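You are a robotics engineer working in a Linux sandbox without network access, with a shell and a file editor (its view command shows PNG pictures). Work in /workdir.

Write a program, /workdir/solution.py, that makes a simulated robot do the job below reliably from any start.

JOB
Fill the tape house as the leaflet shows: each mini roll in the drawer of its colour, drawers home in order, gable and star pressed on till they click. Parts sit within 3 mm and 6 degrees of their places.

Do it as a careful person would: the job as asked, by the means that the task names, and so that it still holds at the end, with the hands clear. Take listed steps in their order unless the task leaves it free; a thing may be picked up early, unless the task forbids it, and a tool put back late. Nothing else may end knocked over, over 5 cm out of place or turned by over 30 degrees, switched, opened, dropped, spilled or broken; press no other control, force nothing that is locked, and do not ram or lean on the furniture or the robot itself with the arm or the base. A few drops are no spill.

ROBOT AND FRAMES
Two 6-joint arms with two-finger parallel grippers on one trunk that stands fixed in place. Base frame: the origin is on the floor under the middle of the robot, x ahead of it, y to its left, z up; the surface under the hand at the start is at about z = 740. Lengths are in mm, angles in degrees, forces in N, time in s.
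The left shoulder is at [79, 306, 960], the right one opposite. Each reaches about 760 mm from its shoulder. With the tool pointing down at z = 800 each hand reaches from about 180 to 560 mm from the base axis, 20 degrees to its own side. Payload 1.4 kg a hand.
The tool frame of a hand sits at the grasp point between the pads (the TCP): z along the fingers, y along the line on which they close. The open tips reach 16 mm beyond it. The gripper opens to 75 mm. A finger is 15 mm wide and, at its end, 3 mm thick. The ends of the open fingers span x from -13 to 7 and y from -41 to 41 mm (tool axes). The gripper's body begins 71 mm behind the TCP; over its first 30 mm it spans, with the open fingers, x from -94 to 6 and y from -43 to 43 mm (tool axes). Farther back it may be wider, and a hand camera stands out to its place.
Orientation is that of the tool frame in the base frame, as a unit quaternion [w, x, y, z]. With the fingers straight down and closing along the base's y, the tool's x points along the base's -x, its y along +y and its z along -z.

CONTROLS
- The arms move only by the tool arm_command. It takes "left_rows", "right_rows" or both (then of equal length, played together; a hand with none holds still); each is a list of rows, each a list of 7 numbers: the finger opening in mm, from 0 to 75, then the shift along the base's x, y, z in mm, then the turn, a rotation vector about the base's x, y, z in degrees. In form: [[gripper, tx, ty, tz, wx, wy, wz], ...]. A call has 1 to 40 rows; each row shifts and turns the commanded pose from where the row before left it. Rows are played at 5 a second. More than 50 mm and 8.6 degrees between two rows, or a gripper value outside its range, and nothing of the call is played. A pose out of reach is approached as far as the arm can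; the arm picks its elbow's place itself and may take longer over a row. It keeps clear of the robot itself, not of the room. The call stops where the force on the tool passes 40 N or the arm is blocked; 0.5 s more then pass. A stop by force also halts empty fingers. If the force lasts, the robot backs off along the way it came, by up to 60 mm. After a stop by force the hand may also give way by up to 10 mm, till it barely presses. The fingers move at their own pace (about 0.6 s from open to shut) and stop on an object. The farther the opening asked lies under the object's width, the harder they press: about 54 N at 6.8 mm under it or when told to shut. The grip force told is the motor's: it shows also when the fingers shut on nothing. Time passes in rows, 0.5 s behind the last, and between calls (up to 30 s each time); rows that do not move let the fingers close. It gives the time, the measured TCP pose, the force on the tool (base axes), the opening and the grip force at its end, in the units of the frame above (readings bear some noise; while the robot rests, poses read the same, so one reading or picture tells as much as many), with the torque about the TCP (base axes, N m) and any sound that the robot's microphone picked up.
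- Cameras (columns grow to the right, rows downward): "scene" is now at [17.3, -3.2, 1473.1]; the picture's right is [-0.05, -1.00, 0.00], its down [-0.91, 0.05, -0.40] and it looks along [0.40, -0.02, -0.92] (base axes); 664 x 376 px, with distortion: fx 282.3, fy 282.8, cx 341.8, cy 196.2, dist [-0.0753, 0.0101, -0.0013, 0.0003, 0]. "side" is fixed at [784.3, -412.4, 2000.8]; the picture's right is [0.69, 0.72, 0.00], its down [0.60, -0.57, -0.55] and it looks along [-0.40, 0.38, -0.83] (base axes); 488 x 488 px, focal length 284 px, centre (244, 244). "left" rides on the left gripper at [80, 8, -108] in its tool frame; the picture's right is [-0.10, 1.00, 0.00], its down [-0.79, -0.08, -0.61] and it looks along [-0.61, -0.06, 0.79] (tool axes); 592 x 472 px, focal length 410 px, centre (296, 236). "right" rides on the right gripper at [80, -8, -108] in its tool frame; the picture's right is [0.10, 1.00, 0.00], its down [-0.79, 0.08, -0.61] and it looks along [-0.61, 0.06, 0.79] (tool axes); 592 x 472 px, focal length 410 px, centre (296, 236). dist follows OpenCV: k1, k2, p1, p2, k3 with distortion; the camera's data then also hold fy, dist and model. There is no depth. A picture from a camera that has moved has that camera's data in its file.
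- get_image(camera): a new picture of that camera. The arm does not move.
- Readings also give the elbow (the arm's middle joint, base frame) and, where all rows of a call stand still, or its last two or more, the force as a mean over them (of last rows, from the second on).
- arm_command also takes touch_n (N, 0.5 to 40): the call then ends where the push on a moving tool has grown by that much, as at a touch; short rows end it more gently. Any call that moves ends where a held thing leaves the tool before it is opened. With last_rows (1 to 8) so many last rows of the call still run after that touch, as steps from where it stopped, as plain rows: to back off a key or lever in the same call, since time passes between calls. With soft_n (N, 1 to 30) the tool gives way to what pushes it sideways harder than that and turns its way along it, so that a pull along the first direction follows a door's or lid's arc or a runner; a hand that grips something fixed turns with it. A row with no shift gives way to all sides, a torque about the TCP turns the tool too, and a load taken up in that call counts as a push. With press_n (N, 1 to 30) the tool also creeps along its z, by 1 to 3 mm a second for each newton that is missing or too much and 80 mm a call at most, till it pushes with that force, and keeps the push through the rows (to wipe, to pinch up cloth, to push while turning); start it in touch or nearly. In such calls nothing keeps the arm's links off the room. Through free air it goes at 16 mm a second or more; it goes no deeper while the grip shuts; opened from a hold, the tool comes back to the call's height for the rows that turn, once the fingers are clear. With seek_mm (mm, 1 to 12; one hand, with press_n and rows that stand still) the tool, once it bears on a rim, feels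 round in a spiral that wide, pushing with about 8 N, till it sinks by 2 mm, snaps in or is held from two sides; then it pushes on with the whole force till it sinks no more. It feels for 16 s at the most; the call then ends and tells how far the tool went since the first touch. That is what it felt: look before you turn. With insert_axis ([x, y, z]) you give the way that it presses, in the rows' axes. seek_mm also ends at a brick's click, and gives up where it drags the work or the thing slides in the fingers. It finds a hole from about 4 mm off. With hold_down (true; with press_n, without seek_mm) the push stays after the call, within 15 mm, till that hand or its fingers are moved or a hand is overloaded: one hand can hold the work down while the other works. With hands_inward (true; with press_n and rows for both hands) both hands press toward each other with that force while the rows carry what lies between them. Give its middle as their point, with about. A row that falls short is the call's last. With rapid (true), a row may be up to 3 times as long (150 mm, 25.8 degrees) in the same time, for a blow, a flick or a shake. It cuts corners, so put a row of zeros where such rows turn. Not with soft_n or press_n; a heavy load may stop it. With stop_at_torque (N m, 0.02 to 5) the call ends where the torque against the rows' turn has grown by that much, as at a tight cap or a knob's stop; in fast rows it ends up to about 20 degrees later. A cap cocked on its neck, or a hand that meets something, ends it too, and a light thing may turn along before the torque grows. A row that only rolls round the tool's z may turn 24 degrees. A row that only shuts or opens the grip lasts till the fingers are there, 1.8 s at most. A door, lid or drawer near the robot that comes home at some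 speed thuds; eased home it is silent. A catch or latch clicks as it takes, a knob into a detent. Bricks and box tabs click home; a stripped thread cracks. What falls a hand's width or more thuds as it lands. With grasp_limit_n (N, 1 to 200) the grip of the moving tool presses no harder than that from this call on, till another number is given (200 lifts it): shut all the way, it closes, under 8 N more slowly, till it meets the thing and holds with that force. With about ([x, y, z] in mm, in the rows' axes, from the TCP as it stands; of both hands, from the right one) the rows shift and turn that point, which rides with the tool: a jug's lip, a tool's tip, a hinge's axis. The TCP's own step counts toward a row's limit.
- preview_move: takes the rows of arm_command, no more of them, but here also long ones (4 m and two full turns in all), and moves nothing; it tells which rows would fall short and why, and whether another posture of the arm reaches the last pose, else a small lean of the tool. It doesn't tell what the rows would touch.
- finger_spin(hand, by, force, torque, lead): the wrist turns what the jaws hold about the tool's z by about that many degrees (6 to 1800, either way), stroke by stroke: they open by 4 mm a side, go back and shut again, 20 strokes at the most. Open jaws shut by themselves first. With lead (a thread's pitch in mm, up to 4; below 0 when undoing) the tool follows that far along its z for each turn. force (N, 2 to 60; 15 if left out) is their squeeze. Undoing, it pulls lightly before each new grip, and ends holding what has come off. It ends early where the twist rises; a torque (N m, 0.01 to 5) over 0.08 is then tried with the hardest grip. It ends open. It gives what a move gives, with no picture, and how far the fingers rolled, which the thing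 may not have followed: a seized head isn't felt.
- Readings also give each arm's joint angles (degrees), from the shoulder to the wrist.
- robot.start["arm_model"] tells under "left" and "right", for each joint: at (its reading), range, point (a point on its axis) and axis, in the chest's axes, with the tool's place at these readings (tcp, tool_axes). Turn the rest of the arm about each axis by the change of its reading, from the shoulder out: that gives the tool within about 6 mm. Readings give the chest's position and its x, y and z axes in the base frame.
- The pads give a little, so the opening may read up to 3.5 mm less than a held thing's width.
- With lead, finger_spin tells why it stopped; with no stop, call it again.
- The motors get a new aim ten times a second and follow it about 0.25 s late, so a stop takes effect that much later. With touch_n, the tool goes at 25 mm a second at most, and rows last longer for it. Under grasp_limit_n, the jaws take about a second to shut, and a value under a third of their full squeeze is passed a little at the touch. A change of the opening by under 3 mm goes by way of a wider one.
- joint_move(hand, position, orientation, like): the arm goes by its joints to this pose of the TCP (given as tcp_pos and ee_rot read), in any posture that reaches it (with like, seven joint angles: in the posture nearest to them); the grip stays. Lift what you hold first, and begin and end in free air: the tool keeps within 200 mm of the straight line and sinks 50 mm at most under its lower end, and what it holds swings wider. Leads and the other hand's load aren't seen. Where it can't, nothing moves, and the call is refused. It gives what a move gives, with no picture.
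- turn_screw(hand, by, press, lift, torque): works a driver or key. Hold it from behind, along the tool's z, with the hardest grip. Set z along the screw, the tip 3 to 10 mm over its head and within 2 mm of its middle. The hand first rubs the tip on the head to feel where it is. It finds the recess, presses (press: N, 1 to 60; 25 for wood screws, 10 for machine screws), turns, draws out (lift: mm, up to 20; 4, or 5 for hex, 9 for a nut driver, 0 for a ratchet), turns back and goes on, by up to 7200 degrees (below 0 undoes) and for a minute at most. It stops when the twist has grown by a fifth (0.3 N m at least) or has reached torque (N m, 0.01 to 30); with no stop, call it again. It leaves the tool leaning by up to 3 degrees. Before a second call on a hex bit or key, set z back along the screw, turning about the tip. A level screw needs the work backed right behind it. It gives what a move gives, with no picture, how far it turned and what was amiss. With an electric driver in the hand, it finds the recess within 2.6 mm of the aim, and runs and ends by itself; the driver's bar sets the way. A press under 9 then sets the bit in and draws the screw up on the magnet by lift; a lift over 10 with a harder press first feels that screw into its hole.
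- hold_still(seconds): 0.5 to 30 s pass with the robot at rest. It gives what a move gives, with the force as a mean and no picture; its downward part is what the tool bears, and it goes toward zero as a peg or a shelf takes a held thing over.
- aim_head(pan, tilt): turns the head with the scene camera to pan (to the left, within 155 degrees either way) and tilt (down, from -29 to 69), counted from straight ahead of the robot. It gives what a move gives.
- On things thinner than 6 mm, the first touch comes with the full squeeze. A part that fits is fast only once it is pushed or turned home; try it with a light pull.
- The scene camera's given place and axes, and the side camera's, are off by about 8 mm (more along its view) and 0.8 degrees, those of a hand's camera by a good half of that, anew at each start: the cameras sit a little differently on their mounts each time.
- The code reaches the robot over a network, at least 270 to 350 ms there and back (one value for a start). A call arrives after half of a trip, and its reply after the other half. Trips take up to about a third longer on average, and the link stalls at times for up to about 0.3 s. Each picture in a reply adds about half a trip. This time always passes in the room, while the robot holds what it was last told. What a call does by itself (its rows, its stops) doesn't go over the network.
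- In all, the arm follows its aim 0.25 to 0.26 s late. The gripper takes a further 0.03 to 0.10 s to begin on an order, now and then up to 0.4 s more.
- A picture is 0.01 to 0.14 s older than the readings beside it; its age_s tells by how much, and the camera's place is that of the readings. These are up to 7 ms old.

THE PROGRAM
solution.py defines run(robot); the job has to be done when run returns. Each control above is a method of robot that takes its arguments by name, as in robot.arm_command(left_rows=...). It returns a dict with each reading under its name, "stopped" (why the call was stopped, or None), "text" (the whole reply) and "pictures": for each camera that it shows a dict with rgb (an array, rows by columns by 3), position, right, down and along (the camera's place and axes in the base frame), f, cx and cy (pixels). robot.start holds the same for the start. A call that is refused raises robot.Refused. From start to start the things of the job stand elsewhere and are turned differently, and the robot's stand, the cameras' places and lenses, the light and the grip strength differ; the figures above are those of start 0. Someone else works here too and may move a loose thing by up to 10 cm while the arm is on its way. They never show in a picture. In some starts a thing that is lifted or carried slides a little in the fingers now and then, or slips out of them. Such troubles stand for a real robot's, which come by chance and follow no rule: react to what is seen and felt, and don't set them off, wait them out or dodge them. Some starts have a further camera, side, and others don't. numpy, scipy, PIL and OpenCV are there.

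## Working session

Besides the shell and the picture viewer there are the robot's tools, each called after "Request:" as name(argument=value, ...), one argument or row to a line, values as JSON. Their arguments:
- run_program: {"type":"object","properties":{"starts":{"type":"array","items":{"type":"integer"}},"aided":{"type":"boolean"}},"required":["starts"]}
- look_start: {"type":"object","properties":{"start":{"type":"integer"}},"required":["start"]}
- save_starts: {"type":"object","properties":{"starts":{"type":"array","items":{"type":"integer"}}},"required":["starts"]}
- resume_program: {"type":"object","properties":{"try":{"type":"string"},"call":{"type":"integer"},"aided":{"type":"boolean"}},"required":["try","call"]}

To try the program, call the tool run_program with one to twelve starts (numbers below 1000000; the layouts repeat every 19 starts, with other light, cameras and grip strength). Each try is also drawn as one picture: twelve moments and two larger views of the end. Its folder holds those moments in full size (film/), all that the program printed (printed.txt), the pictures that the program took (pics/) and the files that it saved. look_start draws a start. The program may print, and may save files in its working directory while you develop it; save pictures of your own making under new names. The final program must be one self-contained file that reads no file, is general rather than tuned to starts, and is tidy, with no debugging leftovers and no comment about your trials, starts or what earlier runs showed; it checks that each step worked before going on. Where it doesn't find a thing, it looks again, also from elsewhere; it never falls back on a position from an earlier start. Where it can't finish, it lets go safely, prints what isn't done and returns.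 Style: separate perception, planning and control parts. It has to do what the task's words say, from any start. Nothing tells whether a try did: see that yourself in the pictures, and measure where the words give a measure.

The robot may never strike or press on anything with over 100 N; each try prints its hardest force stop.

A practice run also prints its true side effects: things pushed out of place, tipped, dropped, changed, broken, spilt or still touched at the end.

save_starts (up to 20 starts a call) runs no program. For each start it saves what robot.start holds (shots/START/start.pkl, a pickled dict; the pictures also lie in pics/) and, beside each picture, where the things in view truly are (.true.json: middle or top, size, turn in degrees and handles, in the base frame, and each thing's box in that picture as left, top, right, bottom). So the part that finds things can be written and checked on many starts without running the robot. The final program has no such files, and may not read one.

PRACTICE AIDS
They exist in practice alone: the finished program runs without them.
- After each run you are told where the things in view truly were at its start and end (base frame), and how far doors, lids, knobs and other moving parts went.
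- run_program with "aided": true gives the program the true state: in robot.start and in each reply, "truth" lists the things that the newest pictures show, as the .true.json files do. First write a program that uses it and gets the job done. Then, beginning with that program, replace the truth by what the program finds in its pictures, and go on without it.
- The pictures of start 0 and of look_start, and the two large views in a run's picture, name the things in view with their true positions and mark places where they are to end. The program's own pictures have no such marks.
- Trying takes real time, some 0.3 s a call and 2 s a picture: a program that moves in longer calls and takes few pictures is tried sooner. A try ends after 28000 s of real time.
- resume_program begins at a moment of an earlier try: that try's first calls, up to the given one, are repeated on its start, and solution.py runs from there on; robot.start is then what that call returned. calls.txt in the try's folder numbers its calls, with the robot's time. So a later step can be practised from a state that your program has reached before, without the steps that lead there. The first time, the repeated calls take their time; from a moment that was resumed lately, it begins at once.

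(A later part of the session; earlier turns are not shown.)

```bash
cd /workdir/dev/src; cat 45_estimate* 50_world*
```

```text
# =============================================================================
# Perception: one estimate of the arms' faults and of where all things are
# =============================================================================

class Estimate:
    """A Gaussian belief about all unknown numbers. A slot is the index array of some of them."""

    def __init__(self):
        self.mean, self.spread = np.zeros(0), np.zeros((0, 0))

    def add(self, mean, deviations):
        slot = len(self.mean) + np.arange(len(mean))
        self.mean = np.r_[self.mean, mean]
        self.spread = np.pad(self.spread, (0, len(mean)))
        self.loosen(slot, deviations)
        return slot

    def loosen(self, slot, deviations):
        self.spread[slot, slot] += np.square(deviations)

    def fade(self, slot, kept, deviations):
        self.mean[slot] *= kept
        self.spread[slot] *= kept
        self.spread[:, slot] *= kept
        self.loosen(slot, deviations)

    def columns(self, slot, block):
        rates = np.zeros((len(block), len(self.mean)))
        rates[:, slot] = block
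        return rates

    def doubt(self, rates):
        return rates @ self.spread @ rates.T

    def surprise(self, rates, miss, noise):
        return miss @ np.linalg.solve(self.doubt(rates) + noise, miss)

    def absorb(self, rates, miss, noise):
        shared = rates @ self.spread
        gain = np.linalg.solve(shared @ rates.T + noise, shared).T
        self.mean += gain @ miss
        self.spread -= gain @ shared
        self.spread = (self.spread + self.spread.T) / 2


def sliding(level, yaw):
    """The deviations of a thing that may have slid over the table."""
    return np.array([level, level, 0.0, 0.0, 0.0, yaw])


def floating(way, angle):
    """The deviations of a thing that may have moved in any way."""
    return np.repeat([way, angle], 3).astype(float)


class Thing:
    """Something that stands on the table, or whose bearer is another thing or an arm."""

    def __init__(self, shape, estimate, slot):
        self.shape, self.estimate, self.slot = shape, estimate, slot
        self.name = None
        self.play = sliding(4.0, 4.0)
        self.bearer, self.seat = None, np.eye(4)
        self.tints, self.knob_votes = [], np.zeros(4)
        self.sighting = None
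        self.seen = self.missed = 0

    def put(self, bearer, seat, deviations, play=None):
        """Gives it a new bearer. Its play is how it may move there unnoticed."""
        self.bearer, self.seat = bearer, seat
        self.play = sliding(4.0, 4.0) if play is None else play
        self.estimate.fade(self.slot, 0.0, self.apparent(deviations))

    def put_on_table(self, place, deviations):
        self.put(None, upright(*place[:2, 3], TABLE, yaw_of(place)), deviations)

    def loosen(self, deviations):
        self.estimate.loosen(self.slot, self.apparent(deviations))

    def apparent(self, deviations):
        """A roll's turn about its axis does not show."""
        return deviations * (1, 1, 1, 1, 1, self.shape is not ROLL)

    def spin(self, angle):
        """Renames the sides of a thing that looks the same when turned by this angle."""
        spun = turn("z", angle)
        change = step_map(inverse(spun))
        self.seat = self.seat @ spun
        self.estimate.mean[self.slot] = change @ self.estimate.mean[self.slot]
        self.estimate.spread[self.slot] = change @ self.estimate.spread[self.slot]
        self.estimate.spread[:, self.slot] = self.estimate.spread[:, self.slot] @ change.T
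        self.knob_votes = np.roll(self.knob_votes, -round(angle / 90))

    @property
    def place(self):
        """The pose in the bearer's frame."""
        return self.seat @ from_step(self.estimate.mean[self.slot])

    @property
    def pose(self):
        return self.bearer.pose @ self.place if self.bearer else self.place

    @property
    def root(self):
        """What it moves with: itself, a thing on the table or an arm."""
        return self.bearer.root if isinstance(self.bearer, Thing) else self.bearer or self

    @property
    def colour(self):
        """The nearest colour, however pale it shows."""
        if self.name in COLOURS or not self.tints:
            return self.name if self.shape in SMALL else None
        tint = np.median(self.tints, axis=0)
        fullness = (TINTS @ tint / (TINTS ** 2).sum(axis=1)).clip(0.45, 1.05)
        return COLOURS[np.linalg.norm(tint - fullness[:, None] * TINTS, axis=1).argmin()]

    def rates(self):
        own = self.estimate.columns(self.slot, step_map(self.pose))
        return own + self.bearer.rates() if self.bearer else own
# =============================================================================
# Perception: the things on the table, followed from picture to picture
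# =============================================================================

LEAST_SUPPORT = {ROLL: 0.52, DRAWER: 0.46, HOUSE: 0.48, FULL_HOLDER: 0.5, FULL_BLOCK: 0.4, LEAFLET: 0.75,
                 HOLDER: 0.4, BLOCK: 0.4, GABLE: 0.4, STAR: 0.4}
TABLE_SPOTS = box(np.arange(240, 830, 25), np.arange(-725, 726, 25), [TABLE + 12])


class View:
    """A picture, the arm that took it, and the things that have been recognised in it."""

    def __init__(self, world, arm, picture):
        self.world, self.arm, self.picture = world, arm, picture
        self.found = []

    def hands(self):
        back = inverse(self.arm.camera)
        return [part for arm in self.world.arms for part in hand_parts(back @ arm.pose, arm.opening)]

    def screens(self, but=None):
        back = inverse(self.arm.camera)
        return self.hands() + [(thing.shape, back @ thing.pose) for thing in self.world.things
                               if thing is not but and not thing.missed]

    def guess(self, thing):
        return inverse(self.arm.camera) @ thing.pose

    def rates(self, thing):
        """A thing's step in its own frame, as the camera sees it, for a unit of each unknown."""
        return step_map(inverse(thing.pose)) @ (thing.rates() - self.arm.rates() - self.arm.mount_rates())

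    def doubt(self, thing):
        return self.world.estimate.doubt(self.rates(thing))

    def measurement(self, thing, sighting):
        rates, miss, noise = sighting.measurement(self.guess(thing))
        return rates @ self.rates(thing), miss, noise

    def coverage(self, thing):
        """About how many pixels of a thing's edges lie in the picture."""
        points = carry(self.guess(thing), thing.shape.points[::3])
        inside = self.picture.sees(points, ()) & (points[:, 2] < SIGHT + 100)
        return thing.shape.solids.radius * (inside * self.picture.focal / points[:, 2]).mean()

    def white(self):
        """The tint of the table, which is nearly grey."""
        points = carry(inverse(self.arm.camera), TABLE_SPOTS)
        points = points[self.picture.sees(points, self.screens())]
        colours = self.picture.at(self.picture.rgb, self.picture.pixels(points)) if len(points) else np.zeros((0, 3))
        colours = colours[colours.max(axis=1) < 250]
        return np.median(-np.diff(np.log(colours + 8.0)), axis=0) if len(colours) > 10 else np.zeros(2)


class World:
    """Keeps the list of things, and brings it up to date with each picture."""

    def __init__(self):
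        self.estimate = Estimate()
        self.arms, self.things, self.spare_slots = [], [], []
        self.unseen = np.ones(len(TABLE_SPOTS))
        self.rims = {}

    def create(self, shape):
        slot = self.spare_slots.pop() if self.spare_slots else self.estimate.add(np.zeros(6), np.zeros(6))
        self.things.append(Thing(shape, self.estimate, slot))
        return self.things[-1]

    def remove(self, thing):
        for borne in self.borne_by(thing):
            self.remove(borne)
        self.things.remove(thing)
        self.spare_slots.append(thing.slot)

    def borne_by(self, bearer):
        return [thing for thing in self.things if thing.bearer is bearer]

    def family(self, thing):
        """A thing and all that it bears."""
        return [thing, *(member for borne in self.borne_by(thing) for member in self.family(borne))]

    def sought_as(self, thing):
        """The shape by which a thing is found anew."""
        full = [shape for shape, (stand, _, _) in STANDS.items() if stand is thing.shape]
        return full[0] if full and self.borne_by(thing) else thing.shape

    def of(self, shape):
        return [thing for thing in self.things if thing.shape is shape]

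    def observe(self, arm, picture, wanted=()):
        """Follows the known things in a picture, and searches it for missed things and for the wanted shapes."""
        view = View(self, arm, picture)
        arm.forget_wander()
        for thing in self.things:
            thing.sighting = None
        sizes = {thing: view.coverage(thing) for thing in self.things}
        for thing in sorted(self.things, key=sizes.get, reverse=True)[:10]:
            if sizes[thing] > 3:
                self.follow(view, thing)
        missed = [self.sought_as(thing) for thing in self.things if thing.missed and not thing.bearer]
        for shape in FINDERS:
            if shape in (*wanted, *missed):
                self.discover(view, shape)
        if wanted and not any(thing.name for thing in self.things):
            self.note_rim(view)
        if wanted:
            points = carry(inverse(arm.camera), TABLE_SPOTS)
            self.unseen[covered(picture, points, view.screens())] *= 0.25
        for thing in list(self.things):
            if thing in self.things and not (thing.name or thing.bearer) and thing.missed >= min(3, thing.seen):
                self.remove(thing)
        return view

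    def note_rim(self, view):
        side = view.arm.chain.side
        rim = find_rim(view.picture, view.arm.camera, view.picture.silhouettes(view.hands(), 12), side)
        if rim[0] > max(4.0, 0.7 * self.rims.get(side, [0])[0]):
            self.rims[side] = rim

    def inside_rims(self, points):
        """How far points are from the table's sides, beyond which there may be walls."""
        ways = [side * (offset + slant * points[..., 0] - points[..., 1])
                for side, (_, offset, slant) in self.rims.items()]
        return np.min(ways + [np.full(points.shape[:-1], 1000.0)], axis=0)

    def calibrate(self, arm, picture):
        """Learns how the camera sits on its mount, from where the empty fingers show."""
        shape = joined(*((FINGERS[side], shift(y=side * arm.opening / 2)) for side in FINGERS))
        rates = -step_map(inverse(arm.pose)) @ arm.mount_rates()
        guess = inverse(arm.mount)
        sighting = Sighting(picture, shape, guess, self.estimate.doubt(rates), ())
        if sighting.support > 0.4:
            own, miss, noise = sighting.measurement(guess)
            self.estimate.absorb(own @ rates, miss, noise)
        return sighting.support > 0.4

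    def follow(self, view, thing):
        guess, doubt, screens = view.guess(thing), view.doubt(thing), view.screens(but=thing)
        if np.trace(doubt[:2, :2]) > 14.0 ** 2:
            return
        sighting = Sighting(view.picture, thing.shape, guess, doubt, screens)
        if sighting.share < 0.18 and len(sighting.shown) < 70:
            return
        least = LEAST_SUPPORT[thing.shape]
        plain = (sighting.share > 0.45 or len(sighting.shown) > 150) and sighting.distance < 0.85 * SIGHT
        if (plain or thing.root in self.arms) and sighting.support < least + 0.15:
            second = Sighting(view.picture, thing.shape, guess, doubt + np.diag(thing.apparent(thing.play) ** 2), screens)
            if second.support > max(least, sighting.support + 0.1):
                sighting = second
                thing.loosen(thing.play)
        if sighting.support < (least - 0.05 if plain else least) or sighting.balance < 0.4 * least:
            thing.missed += plain
            return
        if thing.shape is HOUSE and not thing.name:
            twin = Sighting(view.picture, HOUSE, FINDERS[HOUSE].twins(sighting.pose)[1], doubt, screens)
            if twin.support * twin.evidence > 1.1 * sighting.support * sighting.evidence:
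                return self.remove(thing)
        if self.estimate.surprise(*view.measurement(thing, sighting)) > 30:
            if not plain and thing.root not in self.arms:
                return
            self.estimate.loosen(view.arm.slot[ArmModel.WANDER], 2 * ArmModel.WANDER_SPREAD)
            thing.loosen(thing.play / 4 + floating(0.3, 0.3) * bool(thing.bearer))
        self.accept(view, thing, sighting)

    def accept(self, view, thing, sighting):
        self.estimate.absorb(*view.measurement(thing, sighting))
        thing.sighting, thing.seen, thing.missed = sighting, thing.seen + 1, 0
        view.found.append(thing)
        if thing.bearer or thing.shape not in SMALL:
            return
        colour = sighting.colour()
        if colour is not None and sighting.share > 0.4:
            thing.tints.append(-np.diff(colour) - view.white)
        if thing.shape is DRAWER:
            thing.knob_votes += sighting.knob_votes()
            thing.spin(90 * thing.knob_votes.argmax())

    def discover(self, view, shape):
        finder, picture = FINDERS[shape], view.picture
        hidden = picture.silhouettes(view.hands(), 12)
        hidden |= picture.silhouettes([(thing.shape, view.guess(thing)) for thing in view.found], 2)
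        back = inverse(view.arm.camera)
        for candidate in back @ np.reshape(finder.candidates(picture, view.arm.camera, hidden), (-1, 4, 4)):
            place = self.on_table(view.arm.camera, candidate, finder)
            if any(overlapping(shape, place, other.shape, other.pose) for other in view.found):
                continue
            thing = self.create(shape)
            sighting = self.first_sighting(view, thing, place, finder)
            if sighting is None:
                self.remove(thing)
                continue
            self.accept(view, thing, sighting)
            if shape in STANDS:
                thing.shape, part, seat = STANDS[shape]
                view.found.append(self.create(part))
                view.found[-1].put(thing, seat, floating(0.3, 0.3), floating(0.5, 1.0))
            self.identify(view, thing)
            if shape not in SMALL:
                break

    @staticmethod
    def on_table(camera, seen, finder):
        """The pose on the table that shows its outline where a pose in the camera's frame does."""
        place = camera @ seen @ finder.middle
        ray = carry(place, (0, 0, finder.level)) - camera[:3, 3]
        spot = camera[:3, 3] + ray * (TABLE + finder.level - camera[2, 3]) / ray[2]
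        return upright(*spot[:2], TABLE, yaw_of(place)) @ inverse(finder.middle)

    def first_sighting(self, view, thing, place, finder):
        """Fits a newly created thing near a candidate's place; None unless it plainly is there."""
        shape, tries = thing.shape, []
        screens = view.hands() + [(other.shape, view.guess(other)) for other in self.things if other is not thing
                                  and not other.missed and (other in view.found or other.shape is not shape)]
        loose = sliding(150.0, 0.0 if shape is ROLL else 0.5 * finder.yaws[1])
        for twin in finder.twins(place)[:2 if shape in (HOUSE, FULL_HOLDER) else 1]:
            thing.put(None, twin, loose)
            doubt, guess = view.doubt(thing), view.guess(thing)
            middle = finder.middle @ shift(z=finder.level)
            ray = (guess @ middle)[:3, 3] @ guess[:3, :3]
            across = np.linalg.svd(ray[None])[2][1:] @ step_map(inverse(middle))[:3]
            noise = (0.8 * finder.cell) ** 2 * np.eye(2)
            doubt -= doubt @ across.T @ np.linalg.solve(across @ doubt @ across.T + noise, across @ doubt)
            tries.append((Sighting(view.picture, shape, guess, doubt, screens), twin))
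        sighting, twin = max(tries, key=lambda one: one[0].support * one[0].evidence)
        least = LEAST_SUPPORT[shape] + 0.7 * max(0.0, 0.55 - sighting.share)
        if sighting.support < least or sighting.balance < 0.7 * least or sighting.share < 0.3:
            return None
        thing.put(None, self.on_table(view.arm.camera, sighting.pose, finder), loose * (1, 1, 1, 1, 1, 3))
        return sighting if self.estimate.surprise(*view.measurement(thing, sighting)) < 25 else None

    def identify(self, view, new):
        """If a discovered thing is one that is already listed, that one takes its place."""
        others = sorted((thing for thing in self.of(new.shape) if thing is not new),
                        key=lambda thing: gap(thing.pose, new.pose))
        old = next((thing for thing in others if thing.colour == new.colour
                    or gap(thing.pose, new.pose) < 22 and not thing.bearer), None)
        if old is None and (new.colour or new.shape not in SMALL) and not any(thing.name for thing in others):
            return
        if old and old not in view.found and old.root not in self.arms:
            same = self.merge(old, new)
            if same or old.missed or not old.name or not old.bearer and gap(old.pose, new.pose) < 130:
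                old.slot, new.slot = new.slot, old.slot
                old.bearer, old.seat, old.play, old.knob_votes = None, new.seat, new.play, new.knob_votes
                old.sighting, old.seen, old.missed = new.sighting, old.seen * same + 1, 0
                old.tints = old.tints * same + new.tints
                view.found.append(old)
        self.remove(new)
        view.found[:] = [thing for thing in view.found if thing in self.things]

    def merge(self, old, new):
        """Takes two things as standing at the same place, if that is believable."""
        rates = (step_map(pose(-new.pose[:3, 3])) @ (new.rates() - old.rates()))[:2]
        measurement = rates, (old.pose - new.pose)[:2, 3], 1.5 ** 2 * np.eye(2)
        if old.bearer or self.estimate.surprise(*measurement) > 16:
            return False
        self.estimate.absorb(*measurement)
        new.knob_votes += np.roll(old.knob_votes, -round((yaw_of(new.pose) - yaw_of(old.pose)) / 90))
        if new.shape is DRAWER:
            new.spin(90 * new.knob_votes.argmax())
        return True

    def coloured(self, shape):
        """The surest thing of a shape for each colour that has been found."""
        return {thing.colour: thing for thing in sorted(self.of(shape), key=lambda thing: thing.seen)}


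def covered(picture, points, screens):
    """Which spots on the table a picture shows well enough to find a thing there."""
    pixels = picture.pixels(points)
    margin = 30 * picture.focal / points[:, 2:].clip(20)
    inside = ((pixels > margin) & (pixels < picture.size - margin)).all(axis=1) & (points[:, 2] < 0.85 * SIGHT)
    return inside & picture.sees(points, screens)


def overlapping(shape, place, other_shape, other_place):
    """Whether two things could not both stand where they do."""
    points = carry(inverse(other_place) @ place, shape.skin)
    return other_shape.bulk.distance(points).min() < -5.0
```

```bash
cd /workdir/dev/src; cat 60_routes* 64_moves*
```

```text
# =============================================================================
# Planning: room around the arm, and routes through it
# =============================================================================

def balls(points, radius):
    return np.c_[points, np.full(len(points), radius)]


FINGER_BALLS = np.vstack([balls(finger.skin, 0.0) for finger in FINGERS.values()])
BODY_BALLS = np.vstack([balls(box(np.linspace(-82, -6, 5), np.linspace(-44, 44, 6), (-78, -92)), 13.0),
                        balls(box([-44], [0], (-115, -140, -165)), 42.0), balls(box((0, 25, 50), [0], [-122]), 15.0),
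                        balls(box((76, 86), (-8, 8), (-106, -118)), 14.0)])
FINGER_SIDES = np.repeat(list(FINGERS), [len(finger.skin) for finger in FINGERS.values()])
FAR = 40.0
TRUNK_FRONT = 135.0


def placed(things):
    """Things as obstacles: shapes with poses."""
    return [(thing.shape, thing.pose) for thing in things]


def skin_of(things, frame):
    """Points all over some things, in a frame."""
    return np.vstack([np.zeros((0, 3)), *(carry(inverse(frame) @ thing.pose, thing.shape.skin) for thing in things)])


def room_among(obstacles, points, radii=0.0):
    """For each row of points, the least distance of their balls from any obstacle."""
    radii = np.broadcast_to(radii, points.shape[1])
    room = np.full(len(points), FAR)
    low, high = points.min(axis=1) - radii.max(), points.max(axis=1) + radii.max()
    for shape, place in obstacles:
        corners = carry(place, box(*shape.bulk.bounds.T))
        bottom, top = corners.min(axis=0) - 0.7 * FAR, corners.max(axis=0) + 0.7 * FAR
        rows = np.flatnonzero(((low < top) & (high > bottom)).all(axis=1))
        near = points[rows]
        row, column = np.nonzero(((near + radii[:, None] > bottom) & (near - radii[:, None] < top)).all(axis=2))
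        if len(row):
            gaps = shape.bulk.distance(carry(inverse(place), near[row, column])) - radii[column]
            np.minimum.at(room, rows[row], gaps)
    return room


class Space:
    """The room that an arm, and what it holds, has among the things."""

    def __init__(self, world, arm, ignore=(), with_other_hand=False):
        self.world, self.arm = world, arm
        load = skin_of([thing for thing in world.things if thing.root is arm and thing not in ignore], arm.pose)
        self.carried = np.vstack([FINGER_BALLS, BODY_BALLS, balls(load, 0.0)])
        self.obstacles = placed(thing for thing in world.things if thing.root is not arm and thing not in ignore)
        self.obstacles += [part for other in world.arms if with_other_hand and other is not arm
                           for part in hand_parts(other.pose, other.opening)]

    def balls(self, tools, joints, openings):
        """The centres of the balls that fill the load, the hand and the forearm, and their radii."""
        frames = self.arm.frames(joints)
        hand = carry(tools, self.carried[:, :3])
        hand[:, :len(FINGER_SIDES)] += FINGER_SIDES[:, None] * (tools[:, :3, 1] * openings[:, None] / 2)[:, None]
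        links = [carry(frames[2], box([FOREARM[0] / 2], [0], (0, 65, 130, 195))),
                 carry(frames[3], [(0, 0, 0), (0, 0, 50)])]
        return np.concatenate([hand, *links], axis=1), np.r_[self.carried[:, 3], np.full(6, 45.0)]

    def room(self, tools, openings):
        """The room at each tool pose: below zero in a collision or out of reach."""
        joints = self.arm.solve(tools)
        room = np.full(len(tools), -50.0)
        able = slack(joints) > 1.5
        if able.any():
            points, radii = self.balls(tools[able], joints[able], np.broadcast_to(openings, len(tools))[able])
            inside = self.world.inside_rims(points) + RIM_WIDTH - radii
            ahead = np.where(points[..., 2] < 1000, points[..., 0] - radii - TRUNK_FRONT, FAR)[:, :-6]
            room[able] = np.min([room_among(self.obstacles, points, radii), inside.min(axis=1), ahead.min(axis=1),
                                 (points[..., 2] - radii).min(axis=1) - TABLE], axis=0)
        return room


def to_polar(arm, tool):
    """A tool pose as bearing, radius and height from the shoulder's axis, twist, and two angles of swing."""
    x, y, _ = tool[:3, 3] - arm.chain.shoulder
    bearing = math.degrees(math.atan2(y, x))
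    hand = turn("z", -bearing) @ tool @ FINGERS_DOWN
    twist = yaw_of(hand)
    return np.r_[bearing, math.hypot(x, y), tool[2, 3], twist, turn_vector((turn("z", -twist) @ hand)[:3, :3])[:2]]


def from_polar(arm, polar):
    bearing, radius, height, twist = polar.T[:4]
    swing = identities([len(polar)])
    swing[:, :3, :3] = Rotation.from_rotvec(np.c_[polar[:, 4:], np.zeros(len(polar))], degrees=True).as_matrix()
    return upright(*arm.chain.shoulder[:2], height, bearing) @ upright(radius, 0, 0, twist) @ swing @ FINGERS_DOWN


POLAR_SCALE = np.array([7.5, 1.0, 1.0, 3.0, 4.0, 4.0])


def route(space, start, goal, opening, wanted_room=12.0):
    """Tool poses that lead from start to goal clear of all things, low where possible; None if there is no way."""
    arm = space.arm
    ends = np.array([to_polar(arm, start), to_polar(arm, goal)])
    lifts, pulls = grid((0, 30, 65, 100, 150, 210), (0, 70, 160))
    detours = np.c_[np.zeros(len(lifts)), -pulls, lifts, np.zeros((len(lifts), 3))][1:]
    nodes = np.vstack([ends, *(end + detours for end in ends)])
    nodes = np.vstack([nodes, *(np.c_[nodes[2:, :3], np.tile(end[3:], (len(nodes) - 2, 1))] for end in ends)])
    nodes = nodes[np.sort(np.unique(np.c_[nodes, np.arange(len(nodes)) == 1].round(), axis=0, return_index=True)[1])]
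    rooms = space.room(from_polar(arm, nodes), opening)
    if rooms[1] <= -50:
        return None
    ends_room = rooms[:2].clip(None, wanted_room)
    nodes = nodes[(rooms > wanted_room) | (np.arange(len(nodes)) < 2)]
    lengths = np.linalg.norm((nodes[:, None] - nodes) * POLAR_SCALE, axis=2)
    costs, legs = lengths + 30.0, {}
    while True:
        way = shortest_way(costs)
        if way is None:
            return None
        for a, b in zip(way, way[1:]):
            if (a, b) not in legs:
                leg = np.linspace(nodes[a], nodes[b], int(lengths[a, b] / 14) + 2)
                from_ends = np.linalg.norm((leg[:, None] - ends) * POLAR_SCALE, axis=2)
                needed = (ends_room - 1.0 + 0.15 * from_ends).min(axis=1).clip(None, wanted_room)
                legs[a, b] = from_polar(arm, leg)
                if (space.room(legs[a, b], opening) < needed)[1:].any():
                    costs[a, b] = np.inf
                    break
        else:
            return np.concatenate([legs[a, b] for a, b in zip(way, way[1:])])


def shortest_way(costs):
    """The cheapest chain of nodes from node 0 to node 1."""
    total, before = np.full(len(costs), np.inf), np.zeros(len(costs), int)
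    total[0] = 0.0
    for _ in range(4):
        through = total[:, None] + costs
        better = through.min(axis=0) < total
        total[better], before[better] = through.min(axis=0)[better], through.argmin(axis=0)[better]
    way = [1]
    while np.isfinite(total[1]) and way[0] != 0:
        way.insert(0, before[way[0]])
    return way if way[0] == 0 else None


def best_view(world, arms, weights, highest_only=False):
    """The arm and tool pose from which the most of the weighted table spots show, with that amount."""
    options = []
    spots, weights = TABLE_SPOTS[weights > 0.02], weights[weights > 0.02]
    for arm in arms:
        stations = ((280, 1000), (430, 960)) if highest_only else ((280, 1000), (430, 960), (380, 900), (520, 940))
        tools = np.concatenate([
            upright(*arm.chain.shoulder[:2], height, bearing) @ shift(radius) @ pointing(yaw, tilt)
            for radius, height in stations
            for bearing, yaw, tilt in [grid(np.arange(-42, 43, 14), (-60, -30, 0, 30, 60), (0, 15))]])
        if arm.chain.side not in world.rims:
            tools = tools[arm.chain.side * (tools[:, 1, 3] - arm.chain.shoulder[1]) < -30]
        tools = tools[Space(world, arm).room(tools, arm.opening) > 25]
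        points = carry(inverse(tools @ arm.mount), spots)
        across, down = (points[..., k] / points[..., 2].clip(1) for k in (0, 1))
        shown = (np.abs(across) < 0.62) & (down > -0.48) & (down < np.where(np.abs(across) > 0.3, 0.4, -0.05))
        shown &= points[..., 2] < 0.85 * SIGHT
        for k in np.argsort(-(shown @ weights))[:25]:
            eye = (tools[k] @ arm.mount)[:3, 3]
            for thing in world.things:
                if thing.shape not in SMALL and shown[k].any():
                    back = inverse(thing.pose)
                    shown[k, shown[k]] = ~thing.shape.bulk.hides(carry(back, spots[shown[k]]), carry(back, eye))
            way = np.abs(arm.solve(tools[k]) - arm.joints).max()
            options.append((shown[k] @ weights / (1 + way / 200), arm, tools[k]))
    return max(options, key=lambda option: option[0], default=(0.0, None, None))
# =============================================================================
# Planning: how to take a thing, and where to carry or slide it
# =============================================================================

class Grasp(NamedTuple):
    """The tool's pose in a thing's frame. With no width, the shut fingers push or hook the thing."""

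    seat: np.ndarray
    width: float
    lift: float
    cost: float = 0.0

    @property
    def opening(self):
        return min(MAX_OPENING, self.width + 20.0) if self.width else 0.0


class Move(NamedTuple):
    cost: float
    arm: ArmModel
    grasp: Grasp
    goal: np.ndarray
    blockers: tuple = ()


def pinch(spot, depth, yaw, tilt):
    """The tool with its pads on a spot, and its tips past that spot by a depth."""
    return shift(*spot) @ pointing(yaw, tilt) @ shift(z=depth - 16.0)


def fingertip(spot, yaw, tilt, roll=0.0):
    """The tool with the front corner of its shut fingers on a spot."""
    return shift(*spot) @ pointing(yaw, tilt, roll) @ shift(-7.0, 0.0, -16.0)


def tilt_cost(tilt):
    return tilt ** 2 / 60


def drawer_grasps():
    for tilt in (0, 15, 30, 40, 47):
        for yaw in (0, 180):
            for back in (0.0, 13.0)[:1 + (tilt > 30)]:
                seat = turn("z", yaw) @ pinch((-back, 0, 15 + tilt / 20), 9.0, 0, tilt)
                yield Grasp(seat, 48.0, 32.0, tilt_cost(tilt) + back)
            yield Grasp(pinch((-5.9, 0, 14 + tilt / 20), 8.0, yaw + 90, tilt), 59.8, 32.0, tilt_cost(tilt) + 12)


GRASPS = {
    ROLL: [Grasp(pinch((0, 0, 12.5 + tilt / 40), 4.0 + tilt / 30, yaw, tilt), 35.0, 22.0, tilt_cost(tilt))
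           for tilt in (0, 15, 30, 40, 48) for yaw in range(0, 360, 20)],
    DRAWER: list(drawer_grasps()),
    HOUSE: [Grasp(pinch((28, y, 87), 12.0, yaw, tilt), 56.0, 32.0, tilt_cost(tilt) + abs(y) / 4)
            for tilt in (0, 15, 30, 45) for yaw in (90, 270) for y in (0, -54, 54, -98, 98)],
    GABLE: [Grasp(pinch((0, 0, 52), 16.0, yaw, tilt), 16.0, 48.0, tilt_cost(tilt))
            for tilt in (0, 10, 20, 30, 40, 48) for yaw in (90, 270)],
    HOLDER: [Grasp(pinch((0, y, 11 + tilt / 15), 6.0, yaw, tilt), 60.0, 24.0, tilt_cost(tilt) + abs(y) / 8)
             for tilt in (0, 25, 45) for yaw in (90, 270) for y in (0, -100, 100)],
    STAR: [*(Grasp(pinch((0, 0, 36), 12.0, yaw, tilt), 12.0, 45.0, tilt_cost(tilt))
             for tilt in (0, 15, 30, 40, 48) for yaw in (90, 270)),
           *(Grasp(pinch((0, 0, 40.4), 10.0, yaw, tilt), 45.6, 40.0, tilt_cost(tilt) + 15)
             for tilt in (0, 15, 30, 40, 48) for yaw in (0, 180))]}
STOWING_GRASP = Grasp(pinch((-21, 0, 16), 8.0, 0, 33), 48.0, 32.0)
CUPS = {ROLL: (15.0, 10.85, 7.0), DRAWER: (26.0, 21.0, 9.0)}


def strain(arm, tools):
    """A cost that grows as the joints near their limits."""
    left = slack(arm.solve(tools))
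    return np.where(left > 2.0, 2.0 * (20.0 - left).clip(0), np.inf)


def landing_costs(space, tools, grasps):
    """What it costs to come down from above to each tool pose; infinite where the hand has no room."""
    lifts, openings = np.array([(grasp.lift, grasp.opening) for grasp in grasps]).T
    costs = strain(space.arm, tools)
    for share in (0.0, 0.5, 1.0):
        able = np.isfinite(costs)
        room = space.room(shift(z=share * lifts[able]) @ tools[able], openings[able])
        costs[able] += np.where(room > 2.0, 3.0 * (7.0 - room).clip(0), np.inf)
    return costs


def takeable(world, arm, place, grasps, ignore=()):
    """The grasps that an arm can take on a thing at some place, with their costs, the cheapest first."""
    if not grasps:
        return []
    costs = landing_costs(Space(world, arm, ignore), place @ np.array([grasp.seat for grasp in grasps]), grasps)
    return sorted(((cost + grasp.cost, grasp) for cost, grasp in zip(costs, grasps) if np.isfinite(cost)),
                  key=lambda option: option[0])


def graspable(world, thing):
    return any(takeable(world, arm, thing.pose, GRASPS[thing.shape]) for arm in world.arms)


def plan_carry(world, thing, goals, costs, grasps=None):
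    """The cheapest way to lift a thing to one of the goals, or None."""
    moves = []
    for arm in world.arms:
        space = Space(world, arm, ignore=world.family(thing))
        for cost, grasp in takeable(world, arm, thing.pose, grasps or GRASPS[thing.shape])[:12]:
            best = np.argsort(costs + strain(arm, goals @ grasp.seat))[:12]
            totals = cost + costs[best] + landing_costs(space, goals[best] @ grasp.seat, [grasp] * len(best))
            moves.append(Move(totals.min(), arm, grasp, goals[best[totals.argmin()]]))
    return min((move for move in moves if np.isfinite(move.cost)), key=lambda move: move.cost, default=None)


def free_places(world, thing, shunned):
    """Poses in easy reach where a small thing would stand well clear of the others, with their costs."""
    spots = shift(*grid(np.arange(275.0, 600.0, 25.0), np.arange(-650.0, 651.0, 25.0), [TABLE]))
    reach = np.min([gap(spots, pose(arm.chain.shoulder)) for arm in world.arms], axis=0)
    spots = spots[(reach < 520) & (reach > 230) & (world.inside_rims(spots[:, :3, 3]) > 110)]
    others = placed(other for other in world.things if other.root is other and other is not thing)
    rim = carry(spots, prism([*circle(thing.shape.bulk.radius, 12), (0, 0)], 2, [8.0]))
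    room = np.minimum(room_among(others, rim), room_among(shunned, rim) + 10)
    costs = gap(spots, thing.pose) / 6 + 2.0 * (28.0 - room).clip(0)
    best = [k for k in np.argsort(costs) if room[k] > 10][:24]
    yaws = np.arange(-180.0, 180.0, 30.0)
    return (spots[best, None] @ turn("z", yaws)).reshape(-1, 4, 4), np.add.outer(costs[best], np.abs(yaws) / 12).ravel()


def sweep(thing, goal):
    """The poses through which a thing slides to a goal."""
    length = gap(thing.pose, goal) + thing.shape.bulk.radius * np.radians(abs(wrap(yaw_of(goal) - yaw_of(thing.pose))))
    return between(thing.pose, goal, int(length / 20) + 2)


def plan_slide(world, thing, choices, score, least_gain, hooked=False):
    """The slide over the table that lowers a score most, or None. Choices are grasps, each with its goals.

    Small parts that can be lifted away do not bar a slide; they are listed as its blockers.
    """
    family = world.family(thing)
    loose = [other for other in world.things if other.root is other and other.shape in SMALL and other is not thing
             and gap(other.pose, thing.pose) < 400 and graspable(world, other)]
    ignored = [member for other in loose for member in world.family(other)] + family
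    fixed = placed(other for other in world.things if other not in ignored)
    skin, now = skin_of(family, thing.pose), score(thing.pose[None])[0]
    needed = min(6.0, room_among(fixed, carry(thing.pose[None], skin))[0] - 1.0)

    @functools.cache
    def fits(goal_bytes):
        points = carry(sweep(thing, np.frombuffer(goal_bytes).reshape(4, 4)), skin)
        return room_among(fixed, points).min() > needed and world.inside_rims(points).min() > 0

    options = []
    for arm in world.arms:
        goals_of = {id(grasp): goals for grasp, goals in choices}
        grasps = [grasp for grasp, _ in choices]
        for cost, grasp in takeable(world, arm, thing.pose, grasps, ignored[:len(ignored) - len(family) + hooked])[:14]:
            goals = goals_of[id(grasp)]
            scores = score(goals)
            totals = np.where(scores < now - least_gain, scores + (cost + strain(arm, goals @ grasp.seat)) / 3, np.inf)
            options += [Move(total, arm, grasp, goal) for total, goal in zip(totals, goals) if np.isfinite(total)]
    moves, tried = [], 0
    for move in sorted(options, key=lambda move: move.cost):
        if not fits(move.goal.tobytes()):
            continue
        tried += 1
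        if len(moves) > 10 or tried > 150:
            break
        poses = sweep(thing, move.goal)
        tools = np.vstack([poses, [shift(z=move.grasp.lift) @ move.goal]]) @ move.grasp.seat
        space = Space(world, move.arm, ignored)
        if space.room(tools, move.grasp.opening).min() > 2.0 and np.ptp(np.diff(move.arm.solve(tools), axis=0)) < 90:
            hand = space.balls(tools, move.arm.solve(tools), np.full(len(tools), move.grasp.opening))
            blockers = tuple(other for other in loose if room_among(placed([other]), *hand).min() < 4
                             or room_among([(thing.shape, p) for p in poses], skin_of([other], np.eye(4))[None]) < 7)
            moves.append(move._replace(cost=move.cost + 25.0 * len(blockers), blockers=blockers))
    return min(moves, key=lambda move: move.cost, default=None)


def hooks(world, thing):
    """Ways to put the shut fingers into a roll or a drawer, each with the goals that it may be drawn to."""
    rim, radius, depth = CUPS[thing.shape]
    shoulder = min((arm.chain.shoulder for arm in world.arms), key=lambda spot: gap(pose(spot), thing.pose))
    outward = upright(*thing.pose[:3, 3], np.degrees(np.arctan2(*(thing.pose[:2, 3] - shoulder[:2])[::-1])))
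    angles, ways = grid(np.arange(0.0, 360.0, 15.0), (25.0, 45.0, 70.0, 100.0, 140.0, 190.0))
    goals = shift(ways * np.cos(np.radians(angles)), ways * np.sin(np.radians(angles))) @ thing.pose
    for yaw, tilt, roll in zip(*grid((-25, 0, 25), (20, 35, 45, 52, 58), (0, -50, 50, -100, 100))):
        tool = pointing(yaw, tilt, roll)
        points = carry(tool, HOOK_POINTS)
        sunk = points[points[:, 2] < points[:, 2].min() + depth]
        middle = (sunk.min(axis=0) + sunk.max(axis=0)) / 2
        spare = radius - np.linalg.norm((sunk - middle)[:, :2], axis=1).max()
        if spare > 1.5:
            tool = outward @ shift(-middle[0] - max(0.0, spare - 4), -middle[1], rim - depth / 2 - middle[2]) @ tool
            cost = tilt_cost(tilt) + abs(roll) / 5 + 8.0 * max(0.0, 4 - spare)
            yield Grasp(inverse(thing.pose) @ tool, 0.0, 20.0, cost), goals


HOOK_POINTS = np.vstack([finger.solids.surface(1.5) for finger in FINGERS.values()])
HOOK_POINTS = HOOK_POINTS[HOOK_POINTS[:, 2] > -12]


def remoteness(world, places):
    """How hard a small part is to get at: its distance from the nearer shoulder, and more behind a large thing."""
    shoulders = np.array([arm.chain.shoulder[:2] for arm in world.arms])
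    ways = shoulders[:, None] - places[:, :2, 3]
    way = ways[np.linalg.norm(ways, axis=2).argmin(axis=0), np.arange(len(places))]
    reach = np.linalg.norm(way, axis=1)
    line = places[:, None, :3, 3] + np.pad(way / reach[:, None], ((0, 0), (0, 1)))[:, None] * np.arange(30, 150, 15)[:, None]
    large = placed(thing for thing in world.things if thing.shape not in SMALL)
    hidden = (36.0 - room_among(large, line + (0, 0, 8))).clip(0, 60)
    return np.maximum(reach, 560 + reach / 20) + 2.0 * hidden


def holder_moves(world, holder):
    """Ways to turn the holder by one end, or to slide it with a grip, each with its goals."""
    full = bool(world.borne_by(holder))
    angles = np.arange(5.0, 66.0, 5.0)
    for end, yaw, tilt in zip(*grid((1, -1), (-40, -20, 0, 20, 40), (38, 48))):
        pivot = shift(y=-end * HOLDER_PIVOT)
        slant = math.tan(math.radians(tilt)) * math.cos(math.radians(yaw))
        pull = (13 + 20 * slant, end * 92, 20.0) if full else (35 + 11 * slant, end * 100, 5.0)
        for spot, sense in ((pull, end), ((-44.0, end * 100, 4.5), -end)):
            grasp = Grasp(fingertip(spot, yaw, tilt), 0.0, 30.0, tilt_cost(tilt) + abs(yaw) / 2)
            yield grasp, holder.pose @ pivot @ turn("z", sense * angles) @ inverse(pivot)
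    x, y, yaw = grid((0, -40, -80, -140, -200, 40, 80, 140, 200), (0, -50, 50, -110, 110, -200), np.arange(-90, 91, 15))
    goals = shift(x, y) @ holder.pose @ turn("z", yaw)
    for grasp in GRASPS[GABLE if full else HOLDER]:
        yield grasp._replace(seat=(GABLE_IN_HOLDER if full else np.eye(4)) @ grasp.seat, cost=grasp.cost + 60), goals


HOLDER_PIVOT = 110.0
```

```bash
cd /workdir/dev/src; cat 70_control* 80_survey*; cd ..; cat rec.py e7.py replay.py lib.py mk.sh ed.py f4.py
```

```text
# =============================================================================
# Control: moving a soft arm with friction in its joints
# =============================================================================

class Trouble(Exception):
    """A step did not go as planned."""


class Arm(ArmModel):
    """Moves one arm. Each joint is aimed ahead of its path by what its friction holds it back."""

    DRAG = np.array([0.23, 0.23, 0.65, 0.48, 0.5, 0.45])
    DRAG_BY_LOAD = np.array([0.0, 0.07, 0.0, 0.0, 0.0, 0.0])

    def __init__(self, robot, name, world):
        super().__init__(name, np.round(robot.start["chest position"]), world.estimate)
        self.robot, self.world = robot, world
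        self.take(robot.start)
        self.aim = self.joints
        self.grip = MAX_OPENING
        world.arms.append(self)

    def take(self, reply):
        joints = np.delete(reply[f"{self.name}_joint angles"], 2)
        self.read(self.chain.sharpen(joints, reply[f"{self.name}_tcp_pos"]), reply[f"{self.name}_gripper_width"])
        self.force = np.array(reply[f"{self.name}_ft_force"])

    def play(self, aims, grip=None, **options):
        """Plays joint aims, one to a row, and returns the reply."""
        self.grip = self.grip if grip is None else grip
        targets = self.chain.tool(np.vstack([self.aim, aims]))
        rows = []
        for before, after in zip(targets, targets[1:]):
            step = np.r_[after[:3, 3] - before[:3, 3], turn_vector(after[:3, :3] @ before[:3, :3].T)]
            parts = math.ceil(max(np.linalg.norm(step[:3]) / 49.5, np.linalg.norm(step[3:]) / 8.5, 1))
            rows += [[float(self.grip), *(step / parts).tolist()]] * parts
        for first in range(0, len(rows), 40):
            reply = self.robot.arm_command(**{f"{self.name}_rows": rows[first:first + 40]}, **options)
            for arm in self.world.arms:
                arm.take(reply)
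            if reply["stopped"] or "commanded pose is now" in reply["text"]:
                self.aim = self.joints
                return reply
        self.aim = aims[-1]
        return reply

    def drag(self, joints):
        return self.DRAG + self.DRAG_BY_LOAD * np.abs(self.chain.loads(joints))

    def paced(self, tools, speed):
        """The joint readings along a path of tool poses, one for each row, eased in and out."""
        joints = self.solve(tools)
        if np.isnan(joints).any():
            raise Trouble("a pose is out of reach")
        ways = np.linalg.norm(np.diff(tools[:, :3, 3], axis=0), axis=1)
        turns = np.linalg.norm(turn_vector(tools[1:, :3, :3] @ tools[:-1, :3, :3].swapaxes(1, 2)), axis=1)
        progress = np.r_[0.0, np.cumsum(np.maximum(ways, 5.5 * turns) + 1e-6)]
        rows = np.arange(math.ceil(5 * progress[-1] / speed) + 1)
        steps = np.minimum(np.minimum(rows + 1, len(rows) - rows), 2)
        marks = np.cumsum(steps) / steps.sum() * progress[-1]
        return np.stack([np.interp(marks, progress, column) for column in joints.T], axis=1)

    def led(self, path):
        """The aims that draw the joints along a path of readings."""
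        aims, last, lead = [], self.joints, self.aim - self.joints
        for joints, drag in zip(path, self.drag(path)):
            moving = np.abs(joints - last) > 0.03
            lead = np.where(moving, drag * np.sign(joints - last), lead)
            last = np.where(moving, joints, last)
            aims.append(last + lead + self.BACKLASH * np.sign(lead))
        return np.array(aims)

    def follow(self, tools, speed=200.0, grip=None, **options):
        reply = self.play(self.led(self.paced(tools, speed)), grip, **options)
        if reply["stopped"] and "touch_n" not in options:
            raise Trouble(f"the {self.name} arm stopped: {reply['stopped']}")
        return reply

    def straight(self, *goals, speed=80.0, **options):
        corners = [self.pose, *goals]
        return self.follow(np.concatenate([between(a, b, 6) for a, b in zip(corners, goals)]), speed, **options)

    def travel(self, goal, grip=None, speed=200.0):
        opening = self.opening if grip is None else max(grip, self.opening)
        tools = route(Space(self.world, self, opening), self.pose, goal)
        if tools is None:
            raise Trouble(f"the {self.name} arm finds no clear way")
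        return self.follow(tools, speed, grip)

    def set_grip(self, grip, **options):
        return self.play([self.aim], grip, **options)

    def picture(self):
        return Picture(self.robot.get_image(camera=self.name)["pictures"][self.name])

    def look(self, *wanted):
        return self.world.observe(self, self.picture(), wanted)

    def park(self):
        rest = upright(*self.chain.shoulder[:2], 1010.0, 12.0 * self.chain.side) @ shift(190.0) @ FINGERS_DOWN
        if np.abs(self.solve(rest) - self.joints).max() > 8:
            self.travel(rest)
# =============================================================================
# The job: finding the kit
# =============================================================================

LARGE = ((LEAFLET, LEAFLET), (FULL_HOLDER, HOLDER), (FULL_BLOCK, BLOCK), (HOUSE, HOUSE))


def missing_shapes(world):
    """The shapes of which not all things have been found for certain."""
    small = [shape for shape in TINTS if sum(thing.seen > 1 for thing in world.colour_matches(shape).values()) < 8]
    return small + [shape for shape, part in LARGE if not any(thing.seen > 1 for thing in world.of(part))]


def first_looks(world, arm):
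    """Calibrates an arm's camera, and looks for the table's rim and the leaflet from well above all things."""
    world.calibrate(arm, arm.picture())
    arm.set_grip(0.0)
    picture = arm.picture()
    world.calibrate(arm, picture)
    world.observe(arm, picture, missing_shapes(world))
    side = arm.chain.side
    above = upright(*arm.chain.shoulder[:2], 990.0, -12.0 * side) @ shift(290.0)
    for yaw in (30.0, 50.0):
        if side not in world.rims:
            arm.travel(above @ pointing(side * yaw, 5.0))
            arm.look(*missing_shapes(world))
    arm.travel(shift(60.0, -70.0 * side) @ above @ pointing(-8.0 * side, 28.0))
    arm.look(*missing_shapes(world))


def survey(world):
    """Looks over the table until the whole kit is known, and names its parts."""
    for arm in world.arms:
        first_looks(world, arm)
    for count in range(22):
        wanted = missing_shapes(world)
        if not wanted:
            break
        weights = world.unseen * (world.inside_rims(TABLE_SPOTS) > 15)
        for thing in world.things:
            if thing.seen < 2:
                weights[np.linalg.norm(TABLE_SPOTS[:, :2] - thing.pose[:2, 3], axis=1) < 40] += 2.0
        amount, arm, tool = best_view(world, world.arms, weights, highest_only=not world.of(LEAFLET))
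        if amount < 0.5:
            world.unseen[:] = 1.0
            continue
        other = world.arms[arm is world.arms[0]]
        if gap(other.pose, tool) < 330:
            other.park()
        arm.travel(tool)
        arm.look(*wanted)


# ---- dev only: recorder ----
import pickle, time, traceback, zlib
np.set_printoptions(precision=1, suppress=True, linewidth=200)
class Rec:
    def __init__(s, robot):
        s.robot = robot; s.start = robot.start; s.Refused = robot.Refused; s.n = 0; s.t = 0
        s.f = open('log.pkl', 'wb'); s.out = open('notes.txt', 'w'); s.put('start', {}, robot.start)
    def put(s, name, kw, r):
        d = {k: v for k, v in r.items() if k not in ('arm_model', 'pictures')}
        d['pictures'] = {c: {k: (zlib.crc32(np.ascontiguousarray(v).tobytes()) if k == 'rgb' else v) for k, v in p.items()} for c, p in r.get('pictures', {}).items()}
        s.last = r; s.t = r.get('t', s.t)
        pickle.dump((name, kw, d), s.f); s.f.flush()
    def note(s, *a):
        print('[%d %.0f]' % (s.n, s.t), *a, file=s.out, flush=True)
    def __getattr__(s, name):
        def call(**kw):
            r = getattr(s.robot, name)(**kw); s.n += 1; s.put(name, kw, r); return r
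        return call
def true_pose(t):
    return upright(t['centre'][0], t['centre'][1], 740, t['yaw'] + 90.) @ shift({'little drawer': 6, 'plywood house': -41.7}.get(t['name'], 0))
def run(robot):
    global REC, note
    REC = robot if hasattr(type(robot), 'note') else Rec(robot); note = REC.note
    try: main(REC)
    except Exception:
        note(traceback.format_exc()); print(traceback.format_exc()[-400:])
    print('calls', REC.n, 't', REC.t, 'cpu %.0f' % time.process_time())
def dump(world, name):
    nm={DRAWER:'drawer',ROLL:'roll',HOUSE:'house',GABLE:'gable',STAR:'star',HOLDER:'holder',BLOCK:'block',LEAFLET:'leaflet'}
    pickle.dump(([(nm[t.shape],t.pose,t.seen,t.tint,t.knob_votes) for t in world.things],[a.faults for a in world.arms],world.rims),open(name,'wb'))
def main(robot):
    W=World();L,R=[Arm(robot,h,W) for h in('left','right')]
    survey(W);note('survey',robot.n,len(missing_shapes(W)));dump(W,'world.pkl')
    for lf in W.of(LEAFLET):
        L.park();T=pose([lf.pose[0,3]-270,lf.pose[1,3]-30,950])@pointing(8,55)
        try: R.travel(T,grip=75);R.look();note('leaflet')
        except Trouble as e: note(e)
    R.park();H=W.of(HOLDER)[0];H.name='holder';gb=W.of(GABLE)[0];arm=L
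    for mode in('over','press'):
        for tilt in(35,40,45,48):
            seat=shift(-23,0,16)@pointing(0,tilt)@shift(-7,0,-16)
            rm=Space(W,arm,75).room(np.array([shift(z=4)@H.pose@seat,shift(-10,0,25)@H.pose@seat]))
            if rm.min()>1: break
        else: note('no reach',rm);return
        sp=Space(W,arm,75,ignore=[H,gb],load=[(HOLDER,inverse(seat))])
        for way in(50,35,20):
            if sp.room(np.array([shift(-way)@H.pose@seat]),False)[0]>3: break
        else: note('blocked');return
        arm.travel(shift(-10,0,25)@H.pose@seat,grip=75);arm.look();arm.straight(shift(z=6)@H.pose@seat);arm.look();P=H.pose;G=P@seat
        note(mode,tilt,way,to_step(P),'F0',arm.force)
        if mode=='over':
            arm.straight(shift(z=-18)@G,speed=30);note('F',arm.force,to_step(inverse(G)@arm.pose))
            arm.follow(between(shift(z=-18)@G,shift(-way,0,-18)@G,6),30);note('F',arm.force,(arm.pose-G)[:3,3])
        else:
            arm.straight(G,speed=30)
            r=arm.play([arm.aim]*5,press_n=6,insert_axis=[0,0,-1]);note(r['text'],(arm.pose-G)[:3,3])
            r=arm.follow(between(G,shift(-way)@G,6),30,press_n=6,insert_axis=[0,0,-1]);note(r['text'],(arm.pose-G)[:3,3])
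        H.put_on_table(shift(-way)@P,sliding(5,3));arm.straight(shift(-way-10,0,30)@G);note('up',(arm.pose-shift(-way-10,0,30)@G)[:3,3]);arm.look(FULL_HOLDER)
        H=W.of(HOLDER)[0];gb=W.of(GABLE)[0];note('moved',to_step(H.pose)-to_step(P),H.missed)
# replay(run, hook): runs the run's own solution.py (or given source) against its log
import pickle,sys,time,glob,os,zlib
os.environ['OPENBLAS_NUM_THREADS']='1'
import numpy as np,cv2
class End(BaseException): pass
def entries(run):
    f=open(run+'/log.pkl','rb');E=[]
    while True:
        try: E.append(pickle.load(f))
        except Exception: return E
def pic_files(run): return sorted(glob.glob(run+'/pics/*.png'))
class Replay:
    class Refused(Exception): pass
    def __init__(s,run,stop=None,quiet=False,strict=True):
        s.run=run;s.E=entries(run);s.start=s.E[0][2];s.n=0;s.t=0;s.stop=stop or len(s.E)-1;s.quiet=quiet;s.strict=strict;s.last=s.start
        s.files={};F=pic_files(run);k=len(F)-sum(len(e[2]['pictures']) for e in s.E[1:])
        for i,e in enumerate(s.E):
            for c in (e[2]['pictures'] if i else ()): s.files[i,c]=F[k];k+=1
    def note(s,*a):
        if not s.quiet: print('[%d %.0f]'%(s.n,s.t),*a)
    def reply(s,n):
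        r=dict(s.E[n][2]);r['pictures']={c:dict(p,rgb=cv2.imread(s.files[n,c])[...,::-1]) for c,p in r['pictures'].items()};return r
    def __getattr__(s,name):
        if name.startswith('_'): raise AttributeError(name)
        def call(**kw):
            if s.n>=s.stop: raise End()
            s.n+=1
            if s.E[s.n][0]!=name: print('DIVERGED at',s.n,name,s.E[s.n][0]);raise End()
            r=s.reply(s.n);s.t=r.get('t',s.t);s.last=r;return r
        return call
def replay(run,stop=None,src=None,setup=None,quiet=False):
    G={'__name__':'sol'};src=src or run+'/solution.py';exec(compile(open(src).read(),src,'exec'),G)
    init=G['World'].__init__
    def wi(self,*a,**k): init(self,*a,**k);G['W']=self
    G['World'].__init__=wi
    R=Replay(run,stop,quiet);G['R']=R
    if setup: setup(G)
    cwd=os.getcwd();os.makedirs('/tmp/rp',exist_ok=True);R.files={k:os.path.abspath(v) for k,v in R.files.items()};os.chdir('/tmp/rp')
    try: G['run'](R)
    except End: pass
    os.chdir(cwd);return G
import pickle,sys,time,glob,os
os.environ['OPENBLAS_NUM_THREADS']='1'
for f in sorted(glob.glob('/workdir/dev/src/*.py')): exec(compile(open(f).read(),f,'exec'))
np.set_printoptions(precision=1,suppress=True,linewidth=200)
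def quat(q): return Rotation.from_quat(list(q[1:])+[q[0]]).as_matrix()
KIND={'little drawer':DRAWER,'mini roll':ROLL,'plywood house':HOUSE,'gable':GABLE,'star':STAR}
NAME={DRAWER:'drawer',ROLL:'roll',HOUSE:'house',GABLE:'gable',STAR:'star',HOLDER:'holder',BLOCK:'block',FULL_HOLDER:'fholder',FULL_BLOCK:'fblock',LEAFLET:'leaflet'}
def tpose(t):
    T=upright(t['centre'][0],t['centre'][1],740,t['yaw']+90.)
    return T@shift({'little drawer':6,'plywood house':-41.7}.get(t['name'],0))
def load(run):
    out=[];cams=pickle.load(open(run+'/cam.pkl','rb')) if os.path.exists(run+'/cam.pkl') else None
    for k,d,a in pickle.load(open(run+'/log.pkl','rb')):
        if k!='look': continue
        h=a['cam'];p=Picture(d['pictures'][h]);st=a['state'];p.hand=h;p.q=np.delete(st[h+'_joint angles'],2);p.w=max(0,st[h+'_gripper_width']);p.truth=d.get('truth');p.st=st
        p.tool=pose(st[h+'_tcp_pos'],quat(st[h+'_ee_rot']));p.cam=cams[len(out)] if cams else None
        out.append(p)
    return out
def draw(pic,items,sc=2,crop=None,screens=()):
    im=cv2.resize(pic.rgb[...,::-1],None,fx=sc,fy=sc,interpolation=cv2.INTER_CUBIC)
    for sh,T in items:
        P=carry(T,sh.points);P=P[pic.sees(P,[*screens,*items])]
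        for u in pic.pixels(P): cv2.circle(im,tuple(np.rint((u+.5)*sc-.5).astype(int)),1 if sc>2 else 0,(255,0,255),-1)
    if crop: im=im[int(crop[2]*sc):int(crop[3]*sc),int(crop[0]*sc):int(crop[1]*sc)]
    return im[::-1,::-1].copy()
def tile(ims,cols,name='/workdir/v/a.png'):
    H=max(i.shape[0] for i in ims);W=max(i.shape[1] for i in ims)
    ims=[cv2.copyMakeBorder(i,0,H-i.shape[0],0,W-i.shape[1],0) for i in ims]
    while len(ims)%cols: ims.append(ims[0]*0)
    cv2.imwrite(name,np.vstack([np.hstack(ims[j:j+cols]) for j in range(0,len(ims),cols)]))
cd /workdir; (for f in dev/src/*.py; do cat $f; echo; echo; done; for f in rec.py "$@"; do cat dev/$f; done) > solution.py; python3 -c "import solution" && rm -rf __pycache__
def sub(p,*pairs):
    p='/workdir/dev/src/'+[f for f in __import__('os').listdir('/workdir/dev/src') if f.startswith(p)][0];s=open(p).read()
    for a,b in zip(pairs[::2],pairs[1::2]):
        assert s.count(a)==1,(p,a,s.count(a)); s=s.replace(a,b)
    open(p,'w').write(s)
def cut(p,a,b,new=''):
    p='/workdir/dev/src/'+[f for f in __import__('os').listdir('/workdir/dev/src') if f.startswith(p)][0];s=open(p).read()
    assert s.count(a)==1,(a,s.count(a));i=s.index(a);j=s.index(b,i+1) if b else len(s)
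    open(p,'w').write(s[:i]+new+s[j:])
from lib import *
for r in sys.argv[1:]:
    T,F,rims=pickle.load(open(r+'/world.pkl','rb'))
    print(r[-8:],'rolls',[t[2] for t in T if t[0]=='roll'],'drawers',[t[2] for t in T if t[0]=='drawer'],[(t[0],t[2],*[int(v) for v in(*t[1][:2,3],yaw_of(t[1]))]) for t in T if t[0] in('holder','block','leaflet')],[int(v[1]+500*v[2]) for v in rims.values()])
```

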